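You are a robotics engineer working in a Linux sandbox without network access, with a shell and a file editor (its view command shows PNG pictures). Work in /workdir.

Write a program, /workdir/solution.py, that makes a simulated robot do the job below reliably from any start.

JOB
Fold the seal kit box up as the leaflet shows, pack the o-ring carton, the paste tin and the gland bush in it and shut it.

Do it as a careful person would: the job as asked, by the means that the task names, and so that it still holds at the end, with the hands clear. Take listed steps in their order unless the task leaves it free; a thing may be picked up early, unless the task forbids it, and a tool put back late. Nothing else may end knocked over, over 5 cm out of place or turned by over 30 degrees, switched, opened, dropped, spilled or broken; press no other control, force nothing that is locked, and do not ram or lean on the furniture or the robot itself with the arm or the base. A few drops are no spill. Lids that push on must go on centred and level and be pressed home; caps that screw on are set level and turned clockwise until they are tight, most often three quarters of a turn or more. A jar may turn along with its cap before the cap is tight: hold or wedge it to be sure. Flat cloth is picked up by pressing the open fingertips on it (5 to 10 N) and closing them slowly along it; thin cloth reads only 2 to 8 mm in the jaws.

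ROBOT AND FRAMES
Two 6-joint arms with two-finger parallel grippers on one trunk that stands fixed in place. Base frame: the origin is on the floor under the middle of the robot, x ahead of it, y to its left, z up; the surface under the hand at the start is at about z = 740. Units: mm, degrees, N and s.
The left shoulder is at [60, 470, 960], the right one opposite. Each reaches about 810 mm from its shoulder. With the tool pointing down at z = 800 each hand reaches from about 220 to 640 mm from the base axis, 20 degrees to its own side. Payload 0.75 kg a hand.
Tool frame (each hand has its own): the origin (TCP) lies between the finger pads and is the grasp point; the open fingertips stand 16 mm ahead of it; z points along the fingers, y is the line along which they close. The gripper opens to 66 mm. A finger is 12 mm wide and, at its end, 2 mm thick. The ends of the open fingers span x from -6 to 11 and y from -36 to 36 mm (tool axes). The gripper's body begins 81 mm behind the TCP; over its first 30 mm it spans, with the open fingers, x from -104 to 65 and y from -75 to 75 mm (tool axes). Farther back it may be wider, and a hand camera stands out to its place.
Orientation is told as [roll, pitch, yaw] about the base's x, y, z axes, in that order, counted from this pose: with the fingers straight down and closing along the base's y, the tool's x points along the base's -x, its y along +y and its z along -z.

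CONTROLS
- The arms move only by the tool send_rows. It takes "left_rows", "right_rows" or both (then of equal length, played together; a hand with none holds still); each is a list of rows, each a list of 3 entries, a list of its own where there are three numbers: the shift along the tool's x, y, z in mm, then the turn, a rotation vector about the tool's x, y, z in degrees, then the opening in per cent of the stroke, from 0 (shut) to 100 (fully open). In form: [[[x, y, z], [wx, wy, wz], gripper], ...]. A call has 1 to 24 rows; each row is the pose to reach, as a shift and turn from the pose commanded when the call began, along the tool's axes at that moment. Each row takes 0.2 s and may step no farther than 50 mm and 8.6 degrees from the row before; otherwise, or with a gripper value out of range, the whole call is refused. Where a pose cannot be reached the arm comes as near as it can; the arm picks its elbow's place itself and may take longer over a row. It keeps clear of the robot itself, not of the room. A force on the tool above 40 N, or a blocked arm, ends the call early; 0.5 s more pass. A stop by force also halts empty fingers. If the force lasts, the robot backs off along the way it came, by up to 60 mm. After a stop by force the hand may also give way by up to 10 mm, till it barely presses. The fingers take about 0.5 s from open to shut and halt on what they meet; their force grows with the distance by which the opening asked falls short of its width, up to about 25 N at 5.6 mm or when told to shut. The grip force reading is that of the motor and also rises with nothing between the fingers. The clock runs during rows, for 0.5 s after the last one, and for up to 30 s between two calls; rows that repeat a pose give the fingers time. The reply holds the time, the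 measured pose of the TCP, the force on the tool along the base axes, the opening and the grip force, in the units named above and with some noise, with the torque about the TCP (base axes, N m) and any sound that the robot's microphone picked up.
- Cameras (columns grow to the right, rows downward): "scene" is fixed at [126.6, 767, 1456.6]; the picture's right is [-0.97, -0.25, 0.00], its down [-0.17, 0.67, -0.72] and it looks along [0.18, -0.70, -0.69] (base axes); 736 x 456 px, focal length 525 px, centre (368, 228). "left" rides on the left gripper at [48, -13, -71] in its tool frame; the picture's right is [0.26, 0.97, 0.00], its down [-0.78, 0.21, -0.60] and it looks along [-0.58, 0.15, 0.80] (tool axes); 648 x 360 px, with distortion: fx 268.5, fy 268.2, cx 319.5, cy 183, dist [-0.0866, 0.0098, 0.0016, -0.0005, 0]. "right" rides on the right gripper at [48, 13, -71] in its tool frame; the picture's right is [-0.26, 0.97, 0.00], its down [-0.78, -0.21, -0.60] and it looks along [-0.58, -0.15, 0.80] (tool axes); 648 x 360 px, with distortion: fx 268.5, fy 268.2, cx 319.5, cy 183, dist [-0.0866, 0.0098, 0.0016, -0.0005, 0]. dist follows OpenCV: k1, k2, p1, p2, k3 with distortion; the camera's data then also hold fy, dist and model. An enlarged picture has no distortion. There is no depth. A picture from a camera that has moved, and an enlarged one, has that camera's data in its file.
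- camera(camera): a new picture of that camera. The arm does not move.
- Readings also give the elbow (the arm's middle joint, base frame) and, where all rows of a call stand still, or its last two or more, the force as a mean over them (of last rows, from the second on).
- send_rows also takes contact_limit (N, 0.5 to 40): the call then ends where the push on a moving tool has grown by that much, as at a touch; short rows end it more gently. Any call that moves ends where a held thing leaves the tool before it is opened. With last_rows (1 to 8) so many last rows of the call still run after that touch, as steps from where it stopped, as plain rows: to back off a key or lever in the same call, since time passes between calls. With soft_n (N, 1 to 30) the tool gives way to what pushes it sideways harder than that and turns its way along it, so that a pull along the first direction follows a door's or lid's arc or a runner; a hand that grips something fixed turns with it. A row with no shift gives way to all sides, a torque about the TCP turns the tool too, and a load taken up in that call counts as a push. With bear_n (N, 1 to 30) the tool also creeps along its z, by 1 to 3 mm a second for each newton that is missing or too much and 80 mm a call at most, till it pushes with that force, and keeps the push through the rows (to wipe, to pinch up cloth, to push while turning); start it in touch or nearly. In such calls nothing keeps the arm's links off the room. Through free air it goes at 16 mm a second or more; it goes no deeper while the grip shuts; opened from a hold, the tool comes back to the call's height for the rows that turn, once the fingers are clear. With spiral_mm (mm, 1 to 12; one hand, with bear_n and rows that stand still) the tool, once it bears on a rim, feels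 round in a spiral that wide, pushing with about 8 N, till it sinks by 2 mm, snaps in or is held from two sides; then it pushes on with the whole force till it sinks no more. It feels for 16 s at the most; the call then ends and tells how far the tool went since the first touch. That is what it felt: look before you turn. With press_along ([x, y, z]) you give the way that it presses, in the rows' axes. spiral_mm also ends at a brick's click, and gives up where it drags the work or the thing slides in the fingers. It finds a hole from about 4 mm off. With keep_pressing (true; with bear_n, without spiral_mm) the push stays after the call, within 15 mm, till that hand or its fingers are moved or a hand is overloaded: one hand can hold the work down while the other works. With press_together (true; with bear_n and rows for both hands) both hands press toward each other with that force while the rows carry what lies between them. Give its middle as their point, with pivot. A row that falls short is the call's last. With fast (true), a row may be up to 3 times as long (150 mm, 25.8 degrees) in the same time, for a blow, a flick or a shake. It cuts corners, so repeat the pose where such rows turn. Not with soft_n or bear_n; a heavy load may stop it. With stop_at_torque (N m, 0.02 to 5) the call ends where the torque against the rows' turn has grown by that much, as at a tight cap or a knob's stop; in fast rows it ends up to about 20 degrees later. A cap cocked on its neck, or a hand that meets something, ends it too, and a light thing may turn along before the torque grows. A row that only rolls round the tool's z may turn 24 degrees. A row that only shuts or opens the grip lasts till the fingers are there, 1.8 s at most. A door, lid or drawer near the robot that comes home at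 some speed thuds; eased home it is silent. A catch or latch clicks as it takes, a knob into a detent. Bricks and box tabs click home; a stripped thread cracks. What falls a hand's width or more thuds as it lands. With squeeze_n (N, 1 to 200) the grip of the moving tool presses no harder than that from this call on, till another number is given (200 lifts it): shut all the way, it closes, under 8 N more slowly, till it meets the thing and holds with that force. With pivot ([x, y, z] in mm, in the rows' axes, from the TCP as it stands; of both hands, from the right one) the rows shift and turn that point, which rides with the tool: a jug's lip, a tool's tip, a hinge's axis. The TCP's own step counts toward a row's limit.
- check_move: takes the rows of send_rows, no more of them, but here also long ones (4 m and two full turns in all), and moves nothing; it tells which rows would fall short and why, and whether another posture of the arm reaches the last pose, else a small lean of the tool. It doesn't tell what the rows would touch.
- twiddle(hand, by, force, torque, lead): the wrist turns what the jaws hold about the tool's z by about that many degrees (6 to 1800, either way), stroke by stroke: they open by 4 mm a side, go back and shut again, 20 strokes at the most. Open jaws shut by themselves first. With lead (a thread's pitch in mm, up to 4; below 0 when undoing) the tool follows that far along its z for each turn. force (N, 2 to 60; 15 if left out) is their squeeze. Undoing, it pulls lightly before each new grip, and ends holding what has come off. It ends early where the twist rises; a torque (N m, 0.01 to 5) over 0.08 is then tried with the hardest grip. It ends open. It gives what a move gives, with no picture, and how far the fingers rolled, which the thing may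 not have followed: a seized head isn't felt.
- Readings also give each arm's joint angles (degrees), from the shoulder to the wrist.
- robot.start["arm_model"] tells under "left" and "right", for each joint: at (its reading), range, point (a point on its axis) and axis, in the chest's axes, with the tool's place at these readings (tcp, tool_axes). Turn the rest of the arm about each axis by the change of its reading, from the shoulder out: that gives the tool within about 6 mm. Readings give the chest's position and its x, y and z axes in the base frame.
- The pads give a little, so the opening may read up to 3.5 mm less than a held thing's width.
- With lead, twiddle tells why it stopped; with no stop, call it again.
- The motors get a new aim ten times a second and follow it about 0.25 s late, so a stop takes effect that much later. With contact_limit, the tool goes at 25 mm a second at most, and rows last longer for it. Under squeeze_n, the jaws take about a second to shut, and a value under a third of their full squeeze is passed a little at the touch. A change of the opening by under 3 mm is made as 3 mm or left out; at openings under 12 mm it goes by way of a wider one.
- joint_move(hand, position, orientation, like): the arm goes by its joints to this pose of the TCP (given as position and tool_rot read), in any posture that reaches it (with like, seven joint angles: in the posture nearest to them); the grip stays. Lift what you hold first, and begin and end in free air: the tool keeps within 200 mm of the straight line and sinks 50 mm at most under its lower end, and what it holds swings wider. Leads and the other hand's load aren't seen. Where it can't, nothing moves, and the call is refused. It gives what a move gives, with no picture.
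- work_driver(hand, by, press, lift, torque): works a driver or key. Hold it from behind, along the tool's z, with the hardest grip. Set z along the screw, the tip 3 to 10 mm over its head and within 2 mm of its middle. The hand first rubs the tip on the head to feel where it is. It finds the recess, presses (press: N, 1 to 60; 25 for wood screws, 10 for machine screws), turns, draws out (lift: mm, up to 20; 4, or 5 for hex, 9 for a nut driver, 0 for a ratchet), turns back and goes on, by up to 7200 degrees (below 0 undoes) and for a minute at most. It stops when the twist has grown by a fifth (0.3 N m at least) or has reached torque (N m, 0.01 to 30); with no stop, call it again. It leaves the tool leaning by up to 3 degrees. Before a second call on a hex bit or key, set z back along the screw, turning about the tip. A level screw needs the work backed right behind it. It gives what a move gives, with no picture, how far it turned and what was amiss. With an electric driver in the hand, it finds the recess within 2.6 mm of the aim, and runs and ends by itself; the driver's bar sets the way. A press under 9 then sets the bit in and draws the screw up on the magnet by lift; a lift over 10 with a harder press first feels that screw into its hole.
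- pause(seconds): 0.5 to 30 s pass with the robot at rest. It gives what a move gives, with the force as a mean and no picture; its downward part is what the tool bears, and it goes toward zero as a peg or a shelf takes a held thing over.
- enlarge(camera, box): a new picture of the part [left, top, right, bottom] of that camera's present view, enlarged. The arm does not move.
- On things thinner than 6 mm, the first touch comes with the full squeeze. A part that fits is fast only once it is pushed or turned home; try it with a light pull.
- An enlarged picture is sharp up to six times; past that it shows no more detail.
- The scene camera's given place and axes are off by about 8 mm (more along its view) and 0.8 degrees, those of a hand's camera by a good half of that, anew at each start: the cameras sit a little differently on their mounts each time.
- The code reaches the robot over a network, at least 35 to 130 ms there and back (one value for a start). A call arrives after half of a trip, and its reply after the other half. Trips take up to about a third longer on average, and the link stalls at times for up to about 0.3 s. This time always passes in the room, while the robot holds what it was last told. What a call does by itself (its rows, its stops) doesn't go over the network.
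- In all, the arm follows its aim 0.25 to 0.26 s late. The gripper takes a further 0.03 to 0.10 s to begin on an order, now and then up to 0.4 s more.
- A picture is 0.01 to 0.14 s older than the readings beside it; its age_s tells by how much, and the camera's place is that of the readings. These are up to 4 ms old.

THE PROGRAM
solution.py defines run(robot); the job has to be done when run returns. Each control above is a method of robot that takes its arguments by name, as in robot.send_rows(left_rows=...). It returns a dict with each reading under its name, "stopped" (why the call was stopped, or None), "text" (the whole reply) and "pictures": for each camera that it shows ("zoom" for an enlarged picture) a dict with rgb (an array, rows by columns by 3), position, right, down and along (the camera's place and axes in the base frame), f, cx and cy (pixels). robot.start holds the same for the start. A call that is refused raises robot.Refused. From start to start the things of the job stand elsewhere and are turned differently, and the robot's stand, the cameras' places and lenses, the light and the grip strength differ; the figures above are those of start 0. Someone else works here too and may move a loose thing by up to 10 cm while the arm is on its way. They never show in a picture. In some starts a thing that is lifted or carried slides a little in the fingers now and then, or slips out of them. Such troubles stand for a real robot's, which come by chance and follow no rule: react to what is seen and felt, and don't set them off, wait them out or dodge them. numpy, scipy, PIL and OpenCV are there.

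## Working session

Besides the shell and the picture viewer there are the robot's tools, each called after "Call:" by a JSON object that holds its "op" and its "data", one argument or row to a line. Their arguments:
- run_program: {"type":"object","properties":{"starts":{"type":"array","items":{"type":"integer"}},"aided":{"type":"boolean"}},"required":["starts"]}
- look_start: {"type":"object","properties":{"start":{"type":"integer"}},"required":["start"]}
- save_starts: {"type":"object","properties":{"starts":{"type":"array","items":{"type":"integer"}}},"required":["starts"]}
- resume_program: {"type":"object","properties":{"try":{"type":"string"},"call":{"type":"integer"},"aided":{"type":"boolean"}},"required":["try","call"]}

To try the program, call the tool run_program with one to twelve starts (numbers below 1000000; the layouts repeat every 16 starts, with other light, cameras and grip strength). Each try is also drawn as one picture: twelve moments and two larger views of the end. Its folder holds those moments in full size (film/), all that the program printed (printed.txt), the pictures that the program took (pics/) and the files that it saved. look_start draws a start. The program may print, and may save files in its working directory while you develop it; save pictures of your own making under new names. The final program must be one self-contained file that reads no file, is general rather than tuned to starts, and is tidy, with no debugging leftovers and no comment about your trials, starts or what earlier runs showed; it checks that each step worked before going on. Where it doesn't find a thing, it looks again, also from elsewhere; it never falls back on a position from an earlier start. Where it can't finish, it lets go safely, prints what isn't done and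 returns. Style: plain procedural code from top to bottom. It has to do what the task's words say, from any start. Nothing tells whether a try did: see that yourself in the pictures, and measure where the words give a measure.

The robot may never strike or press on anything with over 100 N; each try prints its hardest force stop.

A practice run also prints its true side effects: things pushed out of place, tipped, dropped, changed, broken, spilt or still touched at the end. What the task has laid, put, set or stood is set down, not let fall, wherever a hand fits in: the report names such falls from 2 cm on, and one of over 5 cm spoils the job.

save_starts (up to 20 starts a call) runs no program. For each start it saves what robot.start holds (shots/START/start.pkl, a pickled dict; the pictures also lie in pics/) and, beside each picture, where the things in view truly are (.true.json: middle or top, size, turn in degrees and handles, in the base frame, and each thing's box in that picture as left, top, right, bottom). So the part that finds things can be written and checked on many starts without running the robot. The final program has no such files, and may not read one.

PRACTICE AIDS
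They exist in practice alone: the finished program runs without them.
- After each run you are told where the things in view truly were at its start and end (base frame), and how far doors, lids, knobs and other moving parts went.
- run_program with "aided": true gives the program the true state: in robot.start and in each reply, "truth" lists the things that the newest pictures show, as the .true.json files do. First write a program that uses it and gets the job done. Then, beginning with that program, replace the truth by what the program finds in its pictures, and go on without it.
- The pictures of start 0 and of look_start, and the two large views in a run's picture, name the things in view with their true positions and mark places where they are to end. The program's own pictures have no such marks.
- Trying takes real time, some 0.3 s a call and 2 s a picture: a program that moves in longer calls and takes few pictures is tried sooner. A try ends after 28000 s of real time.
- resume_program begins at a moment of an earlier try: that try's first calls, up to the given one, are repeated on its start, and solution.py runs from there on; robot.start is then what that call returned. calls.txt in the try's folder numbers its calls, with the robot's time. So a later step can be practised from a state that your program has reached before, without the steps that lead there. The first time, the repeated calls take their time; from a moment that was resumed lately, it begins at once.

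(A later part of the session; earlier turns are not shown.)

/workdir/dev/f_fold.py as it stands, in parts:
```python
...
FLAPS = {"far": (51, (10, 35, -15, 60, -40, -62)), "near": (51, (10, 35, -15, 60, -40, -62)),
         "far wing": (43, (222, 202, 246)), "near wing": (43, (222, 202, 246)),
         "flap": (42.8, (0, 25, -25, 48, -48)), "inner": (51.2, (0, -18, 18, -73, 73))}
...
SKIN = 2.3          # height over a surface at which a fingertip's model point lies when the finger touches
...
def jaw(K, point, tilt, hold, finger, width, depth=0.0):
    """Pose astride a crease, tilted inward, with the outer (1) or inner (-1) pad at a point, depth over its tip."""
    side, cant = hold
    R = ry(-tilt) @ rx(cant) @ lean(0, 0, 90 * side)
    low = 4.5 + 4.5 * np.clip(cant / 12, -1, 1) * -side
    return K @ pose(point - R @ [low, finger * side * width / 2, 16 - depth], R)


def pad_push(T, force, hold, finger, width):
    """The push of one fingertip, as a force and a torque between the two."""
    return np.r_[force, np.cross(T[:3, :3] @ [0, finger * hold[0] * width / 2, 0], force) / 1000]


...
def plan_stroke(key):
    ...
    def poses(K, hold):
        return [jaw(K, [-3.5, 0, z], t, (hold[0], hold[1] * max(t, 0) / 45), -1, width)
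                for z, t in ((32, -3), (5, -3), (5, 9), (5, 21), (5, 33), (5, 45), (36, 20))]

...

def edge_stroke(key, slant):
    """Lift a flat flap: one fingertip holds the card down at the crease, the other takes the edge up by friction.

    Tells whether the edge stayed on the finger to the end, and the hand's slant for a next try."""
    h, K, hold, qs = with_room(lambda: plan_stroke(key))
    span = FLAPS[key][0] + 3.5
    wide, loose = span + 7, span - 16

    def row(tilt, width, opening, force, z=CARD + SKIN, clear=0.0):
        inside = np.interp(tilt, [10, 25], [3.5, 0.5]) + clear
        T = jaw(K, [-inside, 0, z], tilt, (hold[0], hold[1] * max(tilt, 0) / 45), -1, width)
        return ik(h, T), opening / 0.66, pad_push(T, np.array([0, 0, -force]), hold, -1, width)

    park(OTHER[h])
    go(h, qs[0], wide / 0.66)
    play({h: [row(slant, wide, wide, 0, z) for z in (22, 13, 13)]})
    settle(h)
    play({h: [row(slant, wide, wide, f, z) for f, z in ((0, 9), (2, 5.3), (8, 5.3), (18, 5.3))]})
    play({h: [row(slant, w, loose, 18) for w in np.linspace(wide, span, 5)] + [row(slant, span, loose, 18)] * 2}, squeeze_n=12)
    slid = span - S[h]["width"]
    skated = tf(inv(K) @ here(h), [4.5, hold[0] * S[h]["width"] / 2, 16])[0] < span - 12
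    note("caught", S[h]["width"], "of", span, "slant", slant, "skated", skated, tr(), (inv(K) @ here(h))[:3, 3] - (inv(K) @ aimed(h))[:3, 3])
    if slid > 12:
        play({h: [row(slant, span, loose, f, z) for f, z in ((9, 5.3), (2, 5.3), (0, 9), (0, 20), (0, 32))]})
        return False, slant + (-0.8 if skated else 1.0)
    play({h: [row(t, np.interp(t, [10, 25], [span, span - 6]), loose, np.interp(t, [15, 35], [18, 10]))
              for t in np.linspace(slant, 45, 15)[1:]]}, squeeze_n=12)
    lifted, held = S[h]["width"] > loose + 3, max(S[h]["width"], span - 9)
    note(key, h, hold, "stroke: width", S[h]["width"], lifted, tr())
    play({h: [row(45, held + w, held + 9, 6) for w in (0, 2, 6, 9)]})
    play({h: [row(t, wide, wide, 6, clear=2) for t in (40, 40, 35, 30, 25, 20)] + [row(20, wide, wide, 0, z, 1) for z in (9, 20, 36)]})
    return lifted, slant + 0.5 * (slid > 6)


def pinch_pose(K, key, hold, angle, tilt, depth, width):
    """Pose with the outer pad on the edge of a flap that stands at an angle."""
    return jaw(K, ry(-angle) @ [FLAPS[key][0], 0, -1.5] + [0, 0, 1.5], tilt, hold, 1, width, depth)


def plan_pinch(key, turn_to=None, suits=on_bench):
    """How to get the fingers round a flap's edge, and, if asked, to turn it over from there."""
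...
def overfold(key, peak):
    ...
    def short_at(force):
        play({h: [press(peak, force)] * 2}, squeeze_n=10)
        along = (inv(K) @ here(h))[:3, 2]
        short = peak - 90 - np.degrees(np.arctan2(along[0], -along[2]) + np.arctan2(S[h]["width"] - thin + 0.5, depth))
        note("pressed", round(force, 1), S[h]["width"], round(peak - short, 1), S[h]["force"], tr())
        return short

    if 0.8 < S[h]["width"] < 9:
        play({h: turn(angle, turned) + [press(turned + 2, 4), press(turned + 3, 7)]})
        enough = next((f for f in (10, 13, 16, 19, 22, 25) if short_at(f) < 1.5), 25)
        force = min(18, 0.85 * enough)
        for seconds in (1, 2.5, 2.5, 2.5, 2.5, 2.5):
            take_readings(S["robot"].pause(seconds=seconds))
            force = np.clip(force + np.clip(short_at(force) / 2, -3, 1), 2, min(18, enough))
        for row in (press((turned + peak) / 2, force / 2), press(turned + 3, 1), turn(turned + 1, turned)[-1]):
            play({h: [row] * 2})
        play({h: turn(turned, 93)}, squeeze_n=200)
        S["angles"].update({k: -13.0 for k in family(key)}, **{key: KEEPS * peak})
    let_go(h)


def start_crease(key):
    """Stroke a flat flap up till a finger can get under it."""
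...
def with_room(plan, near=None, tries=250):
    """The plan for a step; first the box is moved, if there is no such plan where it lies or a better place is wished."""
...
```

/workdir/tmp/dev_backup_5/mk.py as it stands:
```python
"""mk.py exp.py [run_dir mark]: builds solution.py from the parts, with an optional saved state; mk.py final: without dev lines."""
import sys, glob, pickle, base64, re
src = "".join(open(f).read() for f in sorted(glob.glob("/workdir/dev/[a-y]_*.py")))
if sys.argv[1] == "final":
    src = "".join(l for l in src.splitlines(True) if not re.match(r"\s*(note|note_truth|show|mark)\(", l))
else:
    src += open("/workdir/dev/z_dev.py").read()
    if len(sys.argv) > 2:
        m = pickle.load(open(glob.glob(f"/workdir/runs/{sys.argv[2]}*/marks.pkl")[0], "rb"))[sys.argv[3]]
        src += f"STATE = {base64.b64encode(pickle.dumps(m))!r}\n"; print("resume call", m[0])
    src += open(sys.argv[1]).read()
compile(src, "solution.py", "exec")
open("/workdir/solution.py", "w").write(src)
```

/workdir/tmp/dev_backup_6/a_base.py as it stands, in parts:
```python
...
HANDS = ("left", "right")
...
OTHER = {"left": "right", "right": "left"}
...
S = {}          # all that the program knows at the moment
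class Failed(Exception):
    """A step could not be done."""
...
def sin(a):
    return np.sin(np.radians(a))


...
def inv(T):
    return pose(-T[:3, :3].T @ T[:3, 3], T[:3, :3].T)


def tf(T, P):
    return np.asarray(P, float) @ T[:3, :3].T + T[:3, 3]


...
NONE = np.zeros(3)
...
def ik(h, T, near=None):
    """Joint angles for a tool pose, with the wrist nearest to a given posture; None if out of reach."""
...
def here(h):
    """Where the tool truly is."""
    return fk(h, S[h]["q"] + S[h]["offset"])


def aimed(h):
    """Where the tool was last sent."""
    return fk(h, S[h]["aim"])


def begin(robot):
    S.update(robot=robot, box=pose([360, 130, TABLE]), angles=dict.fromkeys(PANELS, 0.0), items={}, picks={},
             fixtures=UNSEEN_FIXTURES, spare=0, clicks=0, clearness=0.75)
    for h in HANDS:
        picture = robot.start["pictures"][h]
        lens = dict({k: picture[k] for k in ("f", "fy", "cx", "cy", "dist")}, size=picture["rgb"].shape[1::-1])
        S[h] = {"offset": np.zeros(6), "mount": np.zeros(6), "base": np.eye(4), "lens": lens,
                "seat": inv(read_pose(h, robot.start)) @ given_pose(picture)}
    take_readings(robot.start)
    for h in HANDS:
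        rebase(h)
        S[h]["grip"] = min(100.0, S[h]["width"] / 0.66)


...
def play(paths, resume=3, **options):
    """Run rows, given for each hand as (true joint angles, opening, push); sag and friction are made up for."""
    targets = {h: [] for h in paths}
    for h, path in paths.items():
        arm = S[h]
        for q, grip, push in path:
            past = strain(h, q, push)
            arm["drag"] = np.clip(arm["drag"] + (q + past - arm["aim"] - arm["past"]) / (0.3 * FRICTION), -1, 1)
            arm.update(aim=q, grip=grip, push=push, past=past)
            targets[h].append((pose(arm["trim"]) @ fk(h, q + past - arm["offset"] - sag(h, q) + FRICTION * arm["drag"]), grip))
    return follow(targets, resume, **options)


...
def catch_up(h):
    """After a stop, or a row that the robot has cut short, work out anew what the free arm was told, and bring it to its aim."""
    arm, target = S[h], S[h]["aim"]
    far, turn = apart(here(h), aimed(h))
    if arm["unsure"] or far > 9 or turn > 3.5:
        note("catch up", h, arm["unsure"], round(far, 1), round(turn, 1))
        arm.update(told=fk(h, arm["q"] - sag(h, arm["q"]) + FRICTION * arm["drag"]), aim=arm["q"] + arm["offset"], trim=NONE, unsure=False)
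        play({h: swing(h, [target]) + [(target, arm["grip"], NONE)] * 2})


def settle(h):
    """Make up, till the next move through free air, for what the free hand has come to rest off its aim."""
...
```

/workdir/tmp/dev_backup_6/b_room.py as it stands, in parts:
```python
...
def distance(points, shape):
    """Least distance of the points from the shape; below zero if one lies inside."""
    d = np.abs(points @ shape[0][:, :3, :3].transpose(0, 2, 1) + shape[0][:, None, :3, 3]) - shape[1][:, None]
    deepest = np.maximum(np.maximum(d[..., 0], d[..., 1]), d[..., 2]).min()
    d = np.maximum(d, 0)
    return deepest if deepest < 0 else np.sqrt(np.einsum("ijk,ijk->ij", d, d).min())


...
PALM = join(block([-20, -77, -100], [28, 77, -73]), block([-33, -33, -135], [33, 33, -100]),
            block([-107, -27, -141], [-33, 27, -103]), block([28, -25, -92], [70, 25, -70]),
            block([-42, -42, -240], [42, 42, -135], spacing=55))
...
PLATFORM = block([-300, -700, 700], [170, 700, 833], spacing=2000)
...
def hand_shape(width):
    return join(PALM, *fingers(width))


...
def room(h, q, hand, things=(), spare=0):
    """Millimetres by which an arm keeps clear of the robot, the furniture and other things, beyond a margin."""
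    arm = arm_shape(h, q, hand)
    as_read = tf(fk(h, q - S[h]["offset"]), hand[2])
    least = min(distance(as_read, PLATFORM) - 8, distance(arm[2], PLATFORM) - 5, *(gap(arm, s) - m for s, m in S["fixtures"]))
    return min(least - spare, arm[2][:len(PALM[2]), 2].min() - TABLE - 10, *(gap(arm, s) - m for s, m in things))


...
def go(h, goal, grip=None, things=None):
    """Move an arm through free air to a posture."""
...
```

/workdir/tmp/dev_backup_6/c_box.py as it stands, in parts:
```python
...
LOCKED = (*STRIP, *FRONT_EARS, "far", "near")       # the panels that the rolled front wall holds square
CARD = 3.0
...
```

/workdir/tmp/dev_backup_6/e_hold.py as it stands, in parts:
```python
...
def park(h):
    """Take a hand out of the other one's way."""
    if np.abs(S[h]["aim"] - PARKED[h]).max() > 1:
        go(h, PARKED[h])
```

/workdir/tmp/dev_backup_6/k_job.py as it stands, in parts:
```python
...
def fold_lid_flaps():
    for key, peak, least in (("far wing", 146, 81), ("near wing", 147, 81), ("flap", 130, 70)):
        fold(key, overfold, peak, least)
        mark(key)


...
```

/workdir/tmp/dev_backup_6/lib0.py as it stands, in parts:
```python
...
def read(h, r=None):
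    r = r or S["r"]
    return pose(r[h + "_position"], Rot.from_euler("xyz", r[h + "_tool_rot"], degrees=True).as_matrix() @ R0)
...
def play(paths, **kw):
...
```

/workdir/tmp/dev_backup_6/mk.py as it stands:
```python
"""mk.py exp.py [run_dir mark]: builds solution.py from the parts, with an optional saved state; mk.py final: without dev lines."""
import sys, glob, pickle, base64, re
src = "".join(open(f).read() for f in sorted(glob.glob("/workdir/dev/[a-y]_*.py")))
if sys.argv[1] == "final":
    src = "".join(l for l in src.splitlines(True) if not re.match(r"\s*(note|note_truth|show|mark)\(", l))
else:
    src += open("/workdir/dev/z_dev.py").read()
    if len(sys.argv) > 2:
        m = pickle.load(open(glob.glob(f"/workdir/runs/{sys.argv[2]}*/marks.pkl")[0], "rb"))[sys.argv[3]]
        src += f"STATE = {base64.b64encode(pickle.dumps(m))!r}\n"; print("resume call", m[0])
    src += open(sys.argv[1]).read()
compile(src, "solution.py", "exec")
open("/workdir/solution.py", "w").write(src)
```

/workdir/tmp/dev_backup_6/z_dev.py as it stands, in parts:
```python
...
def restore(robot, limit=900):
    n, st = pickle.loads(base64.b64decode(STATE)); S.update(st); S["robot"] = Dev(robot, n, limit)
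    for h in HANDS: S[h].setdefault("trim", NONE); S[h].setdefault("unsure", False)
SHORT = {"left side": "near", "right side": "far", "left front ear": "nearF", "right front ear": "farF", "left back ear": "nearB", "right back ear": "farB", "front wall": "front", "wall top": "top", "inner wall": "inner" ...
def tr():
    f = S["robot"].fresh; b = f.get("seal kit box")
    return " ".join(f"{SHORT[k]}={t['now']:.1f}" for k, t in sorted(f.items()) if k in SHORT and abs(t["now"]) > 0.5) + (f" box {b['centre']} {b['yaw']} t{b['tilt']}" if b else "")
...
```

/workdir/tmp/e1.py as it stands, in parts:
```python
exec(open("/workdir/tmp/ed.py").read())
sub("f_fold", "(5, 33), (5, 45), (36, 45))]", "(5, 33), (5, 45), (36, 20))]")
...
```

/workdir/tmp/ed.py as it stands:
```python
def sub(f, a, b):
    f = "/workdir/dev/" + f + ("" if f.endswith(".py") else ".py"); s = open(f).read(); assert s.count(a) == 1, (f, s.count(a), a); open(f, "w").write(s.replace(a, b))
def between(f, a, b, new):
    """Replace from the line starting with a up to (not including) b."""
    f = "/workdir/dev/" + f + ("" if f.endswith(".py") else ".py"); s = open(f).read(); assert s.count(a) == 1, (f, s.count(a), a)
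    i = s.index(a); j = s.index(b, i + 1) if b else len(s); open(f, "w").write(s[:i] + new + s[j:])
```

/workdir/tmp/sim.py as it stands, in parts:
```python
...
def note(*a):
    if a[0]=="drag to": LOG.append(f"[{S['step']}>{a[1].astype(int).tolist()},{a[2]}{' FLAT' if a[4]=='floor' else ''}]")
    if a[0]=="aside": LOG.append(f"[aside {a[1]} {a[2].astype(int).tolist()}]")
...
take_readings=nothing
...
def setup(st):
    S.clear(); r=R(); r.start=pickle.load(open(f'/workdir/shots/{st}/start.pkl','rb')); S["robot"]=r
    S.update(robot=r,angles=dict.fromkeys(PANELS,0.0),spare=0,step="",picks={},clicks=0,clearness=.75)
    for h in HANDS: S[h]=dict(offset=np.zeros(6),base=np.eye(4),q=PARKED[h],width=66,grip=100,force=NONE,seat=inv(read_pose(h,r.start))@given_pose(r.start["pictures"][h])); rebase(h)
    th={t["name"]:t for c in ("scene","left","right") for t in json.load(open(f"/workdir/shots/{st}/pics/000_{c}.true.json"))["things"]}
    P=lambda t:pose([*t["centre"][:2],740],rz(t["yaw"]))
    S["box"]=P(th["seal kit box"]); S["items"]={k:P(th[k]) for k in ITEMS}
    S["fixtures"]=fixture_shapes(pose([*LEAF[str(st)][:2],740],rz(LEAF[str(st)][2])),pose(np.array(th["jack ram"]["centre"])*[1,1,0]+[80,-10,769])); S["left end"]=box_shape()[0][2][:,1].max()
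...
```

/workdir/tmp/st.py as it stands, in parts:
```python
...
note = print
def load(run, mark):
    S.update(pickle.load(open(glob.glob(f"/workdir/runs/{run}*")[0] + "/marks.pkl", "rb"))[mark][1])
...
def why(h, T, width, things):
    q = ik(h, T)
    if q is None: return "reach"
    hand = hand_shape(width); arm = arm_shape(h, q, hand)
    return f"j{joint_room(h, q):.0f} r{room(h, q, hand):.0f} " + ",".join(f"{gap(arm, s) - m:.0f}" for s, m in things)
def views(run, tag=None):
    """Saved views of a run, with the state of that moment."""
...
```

```bash
cd /workdir && cat > tmp/e2.py <<'E'
exec(open("/workdir/tmp/ed.py").read())
between("f_fold", "def edge_stroke(", "def pinch_pose(", '''def edge_stroke(key, slant):
    """Lift a flat flap: one fingertip holds the card down at the crease, the other takes the edge up by friction.

    Tells whether the edge stayed on the finger to the end, and the hand's slant for a next try."""
    h, K, hold, qs = with_room(lambda: plan_stroke(key))
    span = FLAPS[key][0] + 3.5
    wide, loose = span + 7, span - 16

    def row(tilt, width, opening, force, z=CARD + SKIN, inside=None):
        inside = np.interp(tilt, [10, 25], [3.5, 0.5]) if inside is None else inside
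        T = jaw(K, [-inside, 0, z], tilt, (hold[0], hold[1] * max(tilt, 0) / 45), -1, width)
        return ik(h, T), opening / 0.66, pad_push(T, np.array([0, 0, -force]), hold, 1 if tilt < -6 else -1, width)

    park(OTHER[h])
    go(h, qs[0], wide / 0.66)
    play({h: [row(slant, wide, wide, 0, z) for z in (22, 13, 13)]})
    settle(h)
    play({h: [row(slant, wide, wide, f, z) for f, z in ((0, 9), (2, 5.3), (8, 5.3), (18, 5.3))]})
    play({h: [row(slant, w, loose, 18) for w in np.linspace(wide, span, 5)] + [row(slant, span, loose, 18)] * 2}, squeeze_n=12)
    slid = span - S[h]["width"]
    skated = tf(inv(K) @ here(h), [4.5, hold[0] * S[h]["width"] / 2, 16])[0] < span - 12
    note("caught", S[h]["width"], "of", span, "slant", slant, "skated", skated, tr(), (inv(K) @ here(h))[:3, 3] - (inv(K) @ aimed(h))[:3, 3])
    if slid > 12:
        play({h: [row(slant, span, loose, f, z) for f, z in ((9, 5.3), (2, 5.3), (0, 9), (0, 20), (0, 32))]})
        return False, slant + (-0.8 if skated else 1.0)
    play({h: [row(t, np.interp(t, [10, 25], [span, span - 6]), loose, np.interp(t, [15, 35], [18, 10]))
              for t in np.linspace(slant, 45, 15)[1:]]}, squeeze_n=12)
    lifted, held = S[h]["width"] > loose + 3, max(S[h]["width"], span - 9)
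    note(key, h, hold, "stroke: width", S[h]["width"], lifted, tr())
    play({h: [row(45, held + w, held + 9, 6) for w in (0, 2, 6, 9)]})
    play({h: [row(t, wide, wide, 6, inside=2.5) for t in (40, 40, 35, 30, 25, 20)]})
    come_off(h, row, wide)
    return lifted, slant + 0.5 * (slid > 6)


def come_off(h, row, wide):
    """Lift the hand off a crease. If the flap's edge is then felt between the fingers, the inner one has stuck in the crease
    and taken the card along: it is levered out, with the outer one pressing on the flap."""
    for force in (12, 20, 28, None):
        play({h: [row(t, wide, wide, 0, z, 2) for t, z in ((20, 10), (14, 21), (8, 33))] + [row(8, wide, 26, 0, 33, 2)] * 5}, squeeze_n=9)
        note("off: width", S[h]["width"], "HOOKED" if S[h]["width"] > 32 else "", tr())
        if S[h]["width"] < 32:
            return
        if force:
            play({h: [row(t, wide, wide, 0, z, 0) for t, z in ((8, 33), (14, 21), (20, 12), (26, 7))] + [row(26, w, 26, 2, inside=0) for w in (44, 34, 26, 26)]})
            note("down", S[h]["width"], tr())
            play({h: [row(t, 26, 26, 2, inside=0) for t in (19, 12, 6, 0)] + [row(t, 26, 26, force, 5.3 - 26 * sin(t), 0) for t in (-3, -7, -10, -12, -12)]})
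            note("levered", S[h]["width"], tr())
            play({h: [row(t, 26, 26, 0, z, 0) for t, z in ((-12, 12), (-6, 20), (2, 24), (10, 24))]})
            note("up", S[h]["width"], tr())
    raise Failed("a finger is stuck in the card")


''')
sub("f_fold", "(5, 33), (5, 45), (36, 20))]", "(5, 33), (5, 45), (33, 8))]")
sub("f_fold", """        force = min(18, 0.85 * enough)
""", """        most = min(enough, 18 if key in LOCKED else 24)
        force = min(most, 0.85 * enough)
""")
sub("f_fold", "np.clip(short_at(force) / 2, -3, 1), 2, min(18, enough))", "np.clip(short_at(force) / 2, -3, 1.5), 2, most)")
sub("k_job", '(("far wing", 146, 81), ("near wing", 147, 81), ("flap", 130, 70))', '(("far wing", 148, 85), ("near wing", 150, 85), ("flap", 130, 70))')
sub("b_room", """    hand = hand_shape(width)
    return qs if all(room(h, q, hand, things, spare) >= 0 for q in qs) else None
""", """    hand, halfway = hand_shape(width), [(a + b) / 2 for a, b in zip(qs, qs[1:]) if np.abs(a - b).max() < 20]
    return qs if all(room(h, q, hand, things, spare) >= 0 for q in qs) and all(room(h, q, hand) >= -1 for q in halfway) else None
""")
sub("b_room", "distance(as_read, PLATFORM) - 8,", 'distance(as_read, PLATFORM) - S["berth"],')
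sub("a_base", "spare=0, clicks=0, clearness=0.75)", "spare=0, berth=8, clicks=0, clearness=0.75)")
sub("a_base", """        note("catch up", h, arm["unsure"], round(far, 1), round(turn, 1))
""", """        note("catch up", h, arm["unsure"], round(far, 1), round(turn, 1))
        if far > 18 and not arm["unsure"] and distance(tf(here(h), PALM[2]), PLATFORM) < 60:
            S["berth"] = min(20, S["berth"] + 4)
""")
sub("a_base", """    \"\"\"After a stop, or a row that the robot has cut short, work out anew what the free arm was told, and bring it to its aim.\"\"\"""",
 """    \"\"\"After a stop, or a row that the robot has cut short, work out anew what the free arm was told, and bring it to its aim.

    If it was cut short near the robot's platform, that is given a wider berth from then on.\"\"\"""")
sub("a_base", """        for q, grip, push in path:
""", """        for q, grip, push in path:
            if q is None:
                raise Failed(f"the {h} hand cannot reach where it has to go")
""")
sub("z_dev", 'for h in HANDS: S[h].setdefault("trim", NONE);', 'S.setdefault("berth", 8)\n    for h in HANDS: S[h].setdefault("trim", NONE);')
E
python3 tmp/e2.py && sed -i 's/spare=0,step=""/spare=0,berth=8,step=""/' tmp/sim.py && sed -i 's/^def load(run, mark):/S["berth"] = 8\ndef load(run, mark):/' tmp/st.py && cat > dev/x45.py <<'E'
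def run(robot):
    restore(robot, 900); take_readings(robot.start)
    try: start_crease("near wing")
    except Failed as e: note("END", e)
E
cat dev/fake.py | head -60; python3 dev/mk.py dev/x45.py 075_start139 "far wing"
```

```text
"""Offline stand-in for the robot: ideal arms, no contact; catches hangs and bad rows."""
import sys, pickle, numpy as np, json, os
from scipy.spatial.transform import Rotation as Rot
os.makedirs("/workdir/tmp/fk", exist_ok=True); os.chdir("/workdir/tmp/fk"); os.system("rm -f *")
ns = {}; exec(compile(open("/workdir/solution.py").read(), "solution.py", "exec"), ns)
st = int(sys.argv[1]); S = ns["S"]; pose, rz = ns["pose"], ns["rz"]
LEAF = json.load(open("/workdir/tmp/leaf.json"))
class Fake:
    class Refused(Exception): pass
    def __init__(s):
        s.start = pickle.load(open(f"/workdir/shots/{st}/start.pkl", "rb"))
        s.start["truth"] = [t for c in ("scene", "left", "right") for t in json.load(open(f"/workdir/shots/{st}/pics/000_{c}.true.json"))["things"]]
        s.r = dict(s.start); s.n = 0; s.T = None
    def send_rows(s, **kw):
        s.n += 1; r = dict(s.r)
        for h in ("left", "right"):
            rows = kw.get(h + "_rows"); P = np.eye(4)
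            assert len(rows or []) <= 24
            for p, w, g in rows or []:
                T = ns["pose"](p, ns["rv"](w)); d, a = ns["apart"](T, P); P = T
                assert d <= 50 and a <= 8.6 and 0 <= g <= 100, (d, a, g)
            q = S[h]["aim"] - S[h]["offset"]; P = ns["fk"](h, q)
            if (q < ns["LIMITS"][:, 0]).any() or (q > ns["LIMITS"][:, 1]).any(): print("UNREACHABLE", h, P[:3, 3], q)
            r[h + "_position"] = P[:3, 3].tolist(); r[h + "_width"] = max(S.get("thick", 2.0), S[h]["grip"] * .66)
            r[h + "_tool_rot"] = Rot.from_matrix(P[:3, :3] @ ns["R0"]).as_euler("xyz", degrees=True).tolist()
            r[h + "_joint angles"] = np.insert(q, 2, 0).tolist()
        r['stopped'] = None; s.r = r; return r
    def pic(s, h):
        T = ns["here"](h) @ S[h]["seat"]
        return dict(s.start["pictures"][h], position=T[:3, 3], right=T[:3, 0], down=T[:3, 1], along=T[:3, 2])
    def camera(s, camera): s.n += 1; return dict(s.r, pictures={camera: s.pic(camera)} if camera != "scene" else {})
    def pause(s, seconds): s.n += 1; return dict(s.r)
    def enlarge(s, camera, box):
        assert 0 <= box[0] < box[2] <= 648 and 0 <= box[1] < box[3] <= 360, box
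        s.n += 1; return dict(s.r, pictures={"zoom": s.pic(camera)})
def track(views, key, box, a):
    a = dict(a)
    if key == "inner" and a["front"] < 10: a.update(inner=19, top=1)
    elif key in ns["FLAPS"] and a[key] < 16: a[key] = 22
    return 1, 0.8, box, a
ns["track"] = track; ns["note_truth"] = lambda key: None
f = Fake(); th = {t["name"]: t for t in f.start["truth"]}; P = lambda t: pose([*t["centre"][:2], 740], rz(t["yaw"]))
def find_blank(): S["box"] = P(th["seal kit box"])
def find_things():
    S["items"] = {k: P(th[k]) for k in ns["ITEMS"]}; S["left end"] = ns["box_shape"]()[0][2][:, 1].max()
    S["fixtures"] = ns["fixture_shapes"](pose([*LEAF[str(st)][:2], 740], rz(LEAF[str(st)][2])), pose(np.array(th["jack ram"]["centre"]) * [1, 1, 0] + [80, -10, 769]))
ns["STEPS"] = (("a", find_blank), ("b", find_things)) + ns["STEPS"][2:]
_fi, _lg = ns["find_item"], ns["let_go"]
def find_item(name): S["last"] = S["items"][name]; return _fi(name)
def seek(name, *a, **k): S["thick"] = ns["ITEMS"][name][1] * (S["angles"]["lid"] < 50); return ns["raised"](S["last"], 740 - S["last"][2, 3]), float(S["angles"]["lid"] < 50)
def let_go(*a): S["thick"] = 2; _lg(*a)
_rock = ns["rock"]
def rock(t): S["thick"] = 8.5; _rock(t)
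ns["rock"] = rock
_seat = ns["seat"]
def seat(*a):
    S["fake"] = S.get("fake", 0) + 1; S["clicks"] += 2 * (S["fake"] > 1); S["thick"] = 8.5; _seat(*a)
    if S["fake"] == 1: S["angles"].update(front=52, top=41, inner=48)
ns["seat"] = seat
ns.update(find_item=find_item, seek=seek, let_go=let_go)
resume call 419
```

Call:
{"op": "resume_program", "data": {
  "try": "075_start139",
  "call": 419,
  "aided": true
}}

```text
start 139: the program ran to its end; ended at 1083 s after 14 calls; force stops 0; side effects: none; picture: runs/076_start139/film.png
truly, at the start (base frame, mm): seal kit box middle [429.0, 153.0, 741.0], turned 0.0 degrees; o-ring carton middle [336.0, -106.0, 750.0], turned -105.0 degrees; seal kit box inside top [429.0, 155.0, 743.0], turned 0.0 degrees; paste tin middle [562.0, -99.0, 749.0], turned 111.0 degrees; gland bush middle [432.0, -113.0, 750.0], turned 32.0 degrees; seal kit box inner wall middle [428.0, -12.0, 741.0], turned to -0.0 degrees (shut 90.0, open 0.0); seal kit box wall top middle [428.0, 17.0, 741.0], turned to -0.0 degrees (shut 90.0, open 0.0); seal kit box left front ear middle [316.0, 46.0, 741.0], turned to -0.0 degrees (shut 90.0, open 0.0); jack ram middle [432.0, -307.0, 820.0], turned -90.0 degrees; seal kit box front wall middle [428.0, 46.0, 741.0], turned to -0.0 degrees (shut 90.0, open 0.0); seal kit box left side middle [317.0, 154.0, 741.0], turned to 0.0 degrees (shut 90.0, open 0.0); wiper ring middle [344.0, -309.0, 769.0], turned -90.0 degrees; seal kit box left back ear middle [317.0, 260.0, 741.0], turned to 0.0 degrees (shut 90.0, open 0.0); seal kit box back wall middle [429.0, 260.0, 741.0], turned to -0.0 degrees (shut 90.0, open 0.0); oil tank middle [512.0, -317.0, 808.0], turned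 -90.0 degrees; seal kit box right front ear middle [540.0, 45.0, 741.0], turned to -0.0 degrees (shut 90.0, open 0.0)
truly, at the end (base frame, mm): seal kit box middle [383.0, 96.0, 790.0], turned 4.0 degrees; o-ring carton middle [336.0, -106.0, 750.0], turned -105.0 degrees; seal kit box inside top [383.0, 98.0, 790.0], turned 4.0 degrees; paste tin middle [562.0, -99.0, 749.0], turned 111.0 degrees; gland bush middle [432.0, -113.0, 750.0], turned 32.0 degrees; seal kit box left lid wing middle [271.0, 286.0, 748.0], turned to 20.5 degrees (shut 90.0, open 0.0); seal kit box left back ear middle [320.0, 171.0, 763.0], turned to 87.6 degrees (shut 90.0, open 0.0); seal kit box left side middle [296.0, 105.0, 810.0], turned to 90.0 degrees (shut 90.0, open 0.0); seal kit box lid middle [371.0, 289.0, 742.0], turned to -0.1 degrees (shut 90.0, open 0.0); seal kit box lid flap middle [365.0, 386.0, 742.0], turned to 0.4 degrees (shut 90.0, open 0.0); jack ram middle [432.0, -307.0, 820.0], turned -90.0 degrees; seal kit box back wall middle [377.0, 187.0, 742.0], turned to 36.2 degrees (shut 90.0, open 0.0); seal kit box left front ear middle [329.0, 44.0, 856.0], turned to 89.6 degrees (shut 90.0, open 0.0); seal kit box wall top middle [385.0, 62.0, 877.0], turned to 91.5 degrees (shut 90.0, open 0.0); seal kit box right lid wing middle [454.0, 297.0, 761.0], turned to 85.4 degrees (shut 90.0, open 0.0); seal kit box right back ear middle [436.0, 178.0, 763.0], turned to 87.3 degrees (shut 90.0, open 0.0)
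truly, parts that move: seal kit box inner wall turns from 90 (shut) to 0 (open) degrees: -0 at the start, -0 to 109.9 on the way, 87.7 at the end; seal kit box wall top turns from 90 (shut) to 0 (open) degrees: -0 at the start, -0.5 to 97.8 on the way, 91.5 at the end; seal kit box left front ear turns from 90 (shut) to 0 (open) degrees: -0 at the start, -42.9 to 148.6 on the way, 89.6 at the end; seal kit box front wall turns from 90 (shut) to 0 (open) degrees: -0 at the start, -1.8 to 90.6 on the way, 89.4 at the end; seal kit box left side turns from 90 (shut) to 0 (open) degrees: 0 at the start, 0 to 152 on the way, 90 at the end; seal kit box left back ear turns from 90 (shut) to 0 (open) degrees: 0 at the start, -43.3 to 148.4 on the way, 87.6 at the end; seal kit box back wall turns from 90 (shut) to 0 (open) degrees: -0 at the start, -1.2 to 90.4 on the way, 36.2 at the end; seal kit box right front ear turns from 90 (shut) to 0 (open) degrees: -0 at the start, -37.1 to 147.4 on the way, 89.6 at the end
```

```bash
cd /workdir && cat > tmp/s.sh <<'E'
#!/bin/bash
# s.sh RUN [from-pattern] [width] [lines]: notes without the settled panels
sed -n "/${2:-.}/,\$p" /workdir/runs/$1/notes.txt | grep -v "^fits" | sed -E 's/ (nearB|farB|nearF|farF)=[-0-9.]+//g; s/ (front|inner|top|near|far)=(8[5-9]|9[0-4])[.0-9]*//g; s/ t None//; s/ tilt -?0.0//; s/  +/ /g' | cut -c1-${3:-150} | head -${4:-30}
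E
chmod +x tmp/s.sh; tmp/s.sh 076_start139
```

```text
caught 42.5 of 46.5 slant -2.8 skated False back=36.2 nearW=1.5 farW=85.5 box [381.0, 97.0, 790.0] 3.0 t36 [ 1.2 -0.8 -1.1]
near wing left (-1, 0) stroke: width 39.0 True back=36.2 nearW=48.7 farW=85.5 box [382.0, 96.0, 790.0] 3.0 t36
off: width 25.5 back=36.2 nearW=20.5 farW=85.4 box [383.0, 96.0, 790.0] 4.0 t36
look 20 near wing call 433 clear 0.76 box [384.1 90. 787.5] 3.1 tilt 35.3 back=35 nearW=21 farW=83 || OFF 0.4 -0.3 0.3 
```

```bash
cd /workdir && ls dev tmp | head -150 && wc -l dev/[a-z]_*.py
```

```text
dev:
a_base.py
b_room.py
c_box.py
d_see.py
d_track.py
e1.py
e2.py
e3.py
e_hold.py
f_fold.py
fake.py
g_ears.py
h_front.py
i_lid.py
j_pack.py
k_job.py
kin.py
lib0.py
mk.py
plot.py
vis.py
x1.py
x10.py
x11.py
x12.py
x13.py
x14.py
x15.py
x16.py
x17.py
x18.py
x19.py
x2.py
x20.py
x21.py
x22.py
x23.py
x24.py
x25.py
x26.py
x27.py
x28.py
x29.py
x3.py
x30.py
x31.py
x32.py
x33.py
x34.py
x35.py
x36.py
x37.py
x38.py
x39.py
x4.py
x40.py
x41.py
x42.py
x43.py
x44.py
x45.py
x5.py
x6.py
x7.py
x8.py
x9.py
z_dev.py

tmp:
a.png
b.png
bs.py
bs2.py
cal.pkl
cal1.py
cal12.pkl
cal2.pkl
cal2.py
cal3.py
cal4.py
cal5.py
cal6.pkl
cal7.pkl
cal_12_left.png
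cal_12_right.png
cal_8_left.png
cal_8_right.png
dev_backup_1
dev_backup_2
dev_backup_3
dev_backup_4
dev_backup_5
dev_backup_6
e1.py
e2.py
e70.py
e71.py
e72.py
e73.py
ed.py
f1.txt
f2.txt
fail0.pkl
fail1.pkl
fail12.pkl
fail2.pkl
fail3.pkl
fail4.pkl
fail5.pkl
fail9.pkl
fk
fm.py
fr.py
gr.py
lay.py
leaf.json
leaf0.png
leaf1.png
lg.py
lk.py
log.pkl
lv.pkl
marks.pkl
n.sh
o1.txt
o2.txt
o3.txt
p.sh
q.py
q1.py
q10.py
q11.py
q2.py
q3.py
q5.py
q6.py
q7.py
q8.py
q9.py
rect.png
rect.py
rect2.py
reg.py
s.sh
s1.txt
s2.txt
s5.py
scenes0.png
scenes1.png
   306 dev/a_base.py
   131 dev/b_room.py
   107 dev/c_box.py
   357 dev/d_see.py
   224 dev/d_track.py
    57 dev/e_hold.py
   322 dev/f_fold.py
    61 dev/g_ears.py
   214 dev/h_front.py
   146 dev/i_lid.py
   156 dev/j_pack.py
   120 dev/k_job.py
    99 dev/z_dev.py
  2300 total
```

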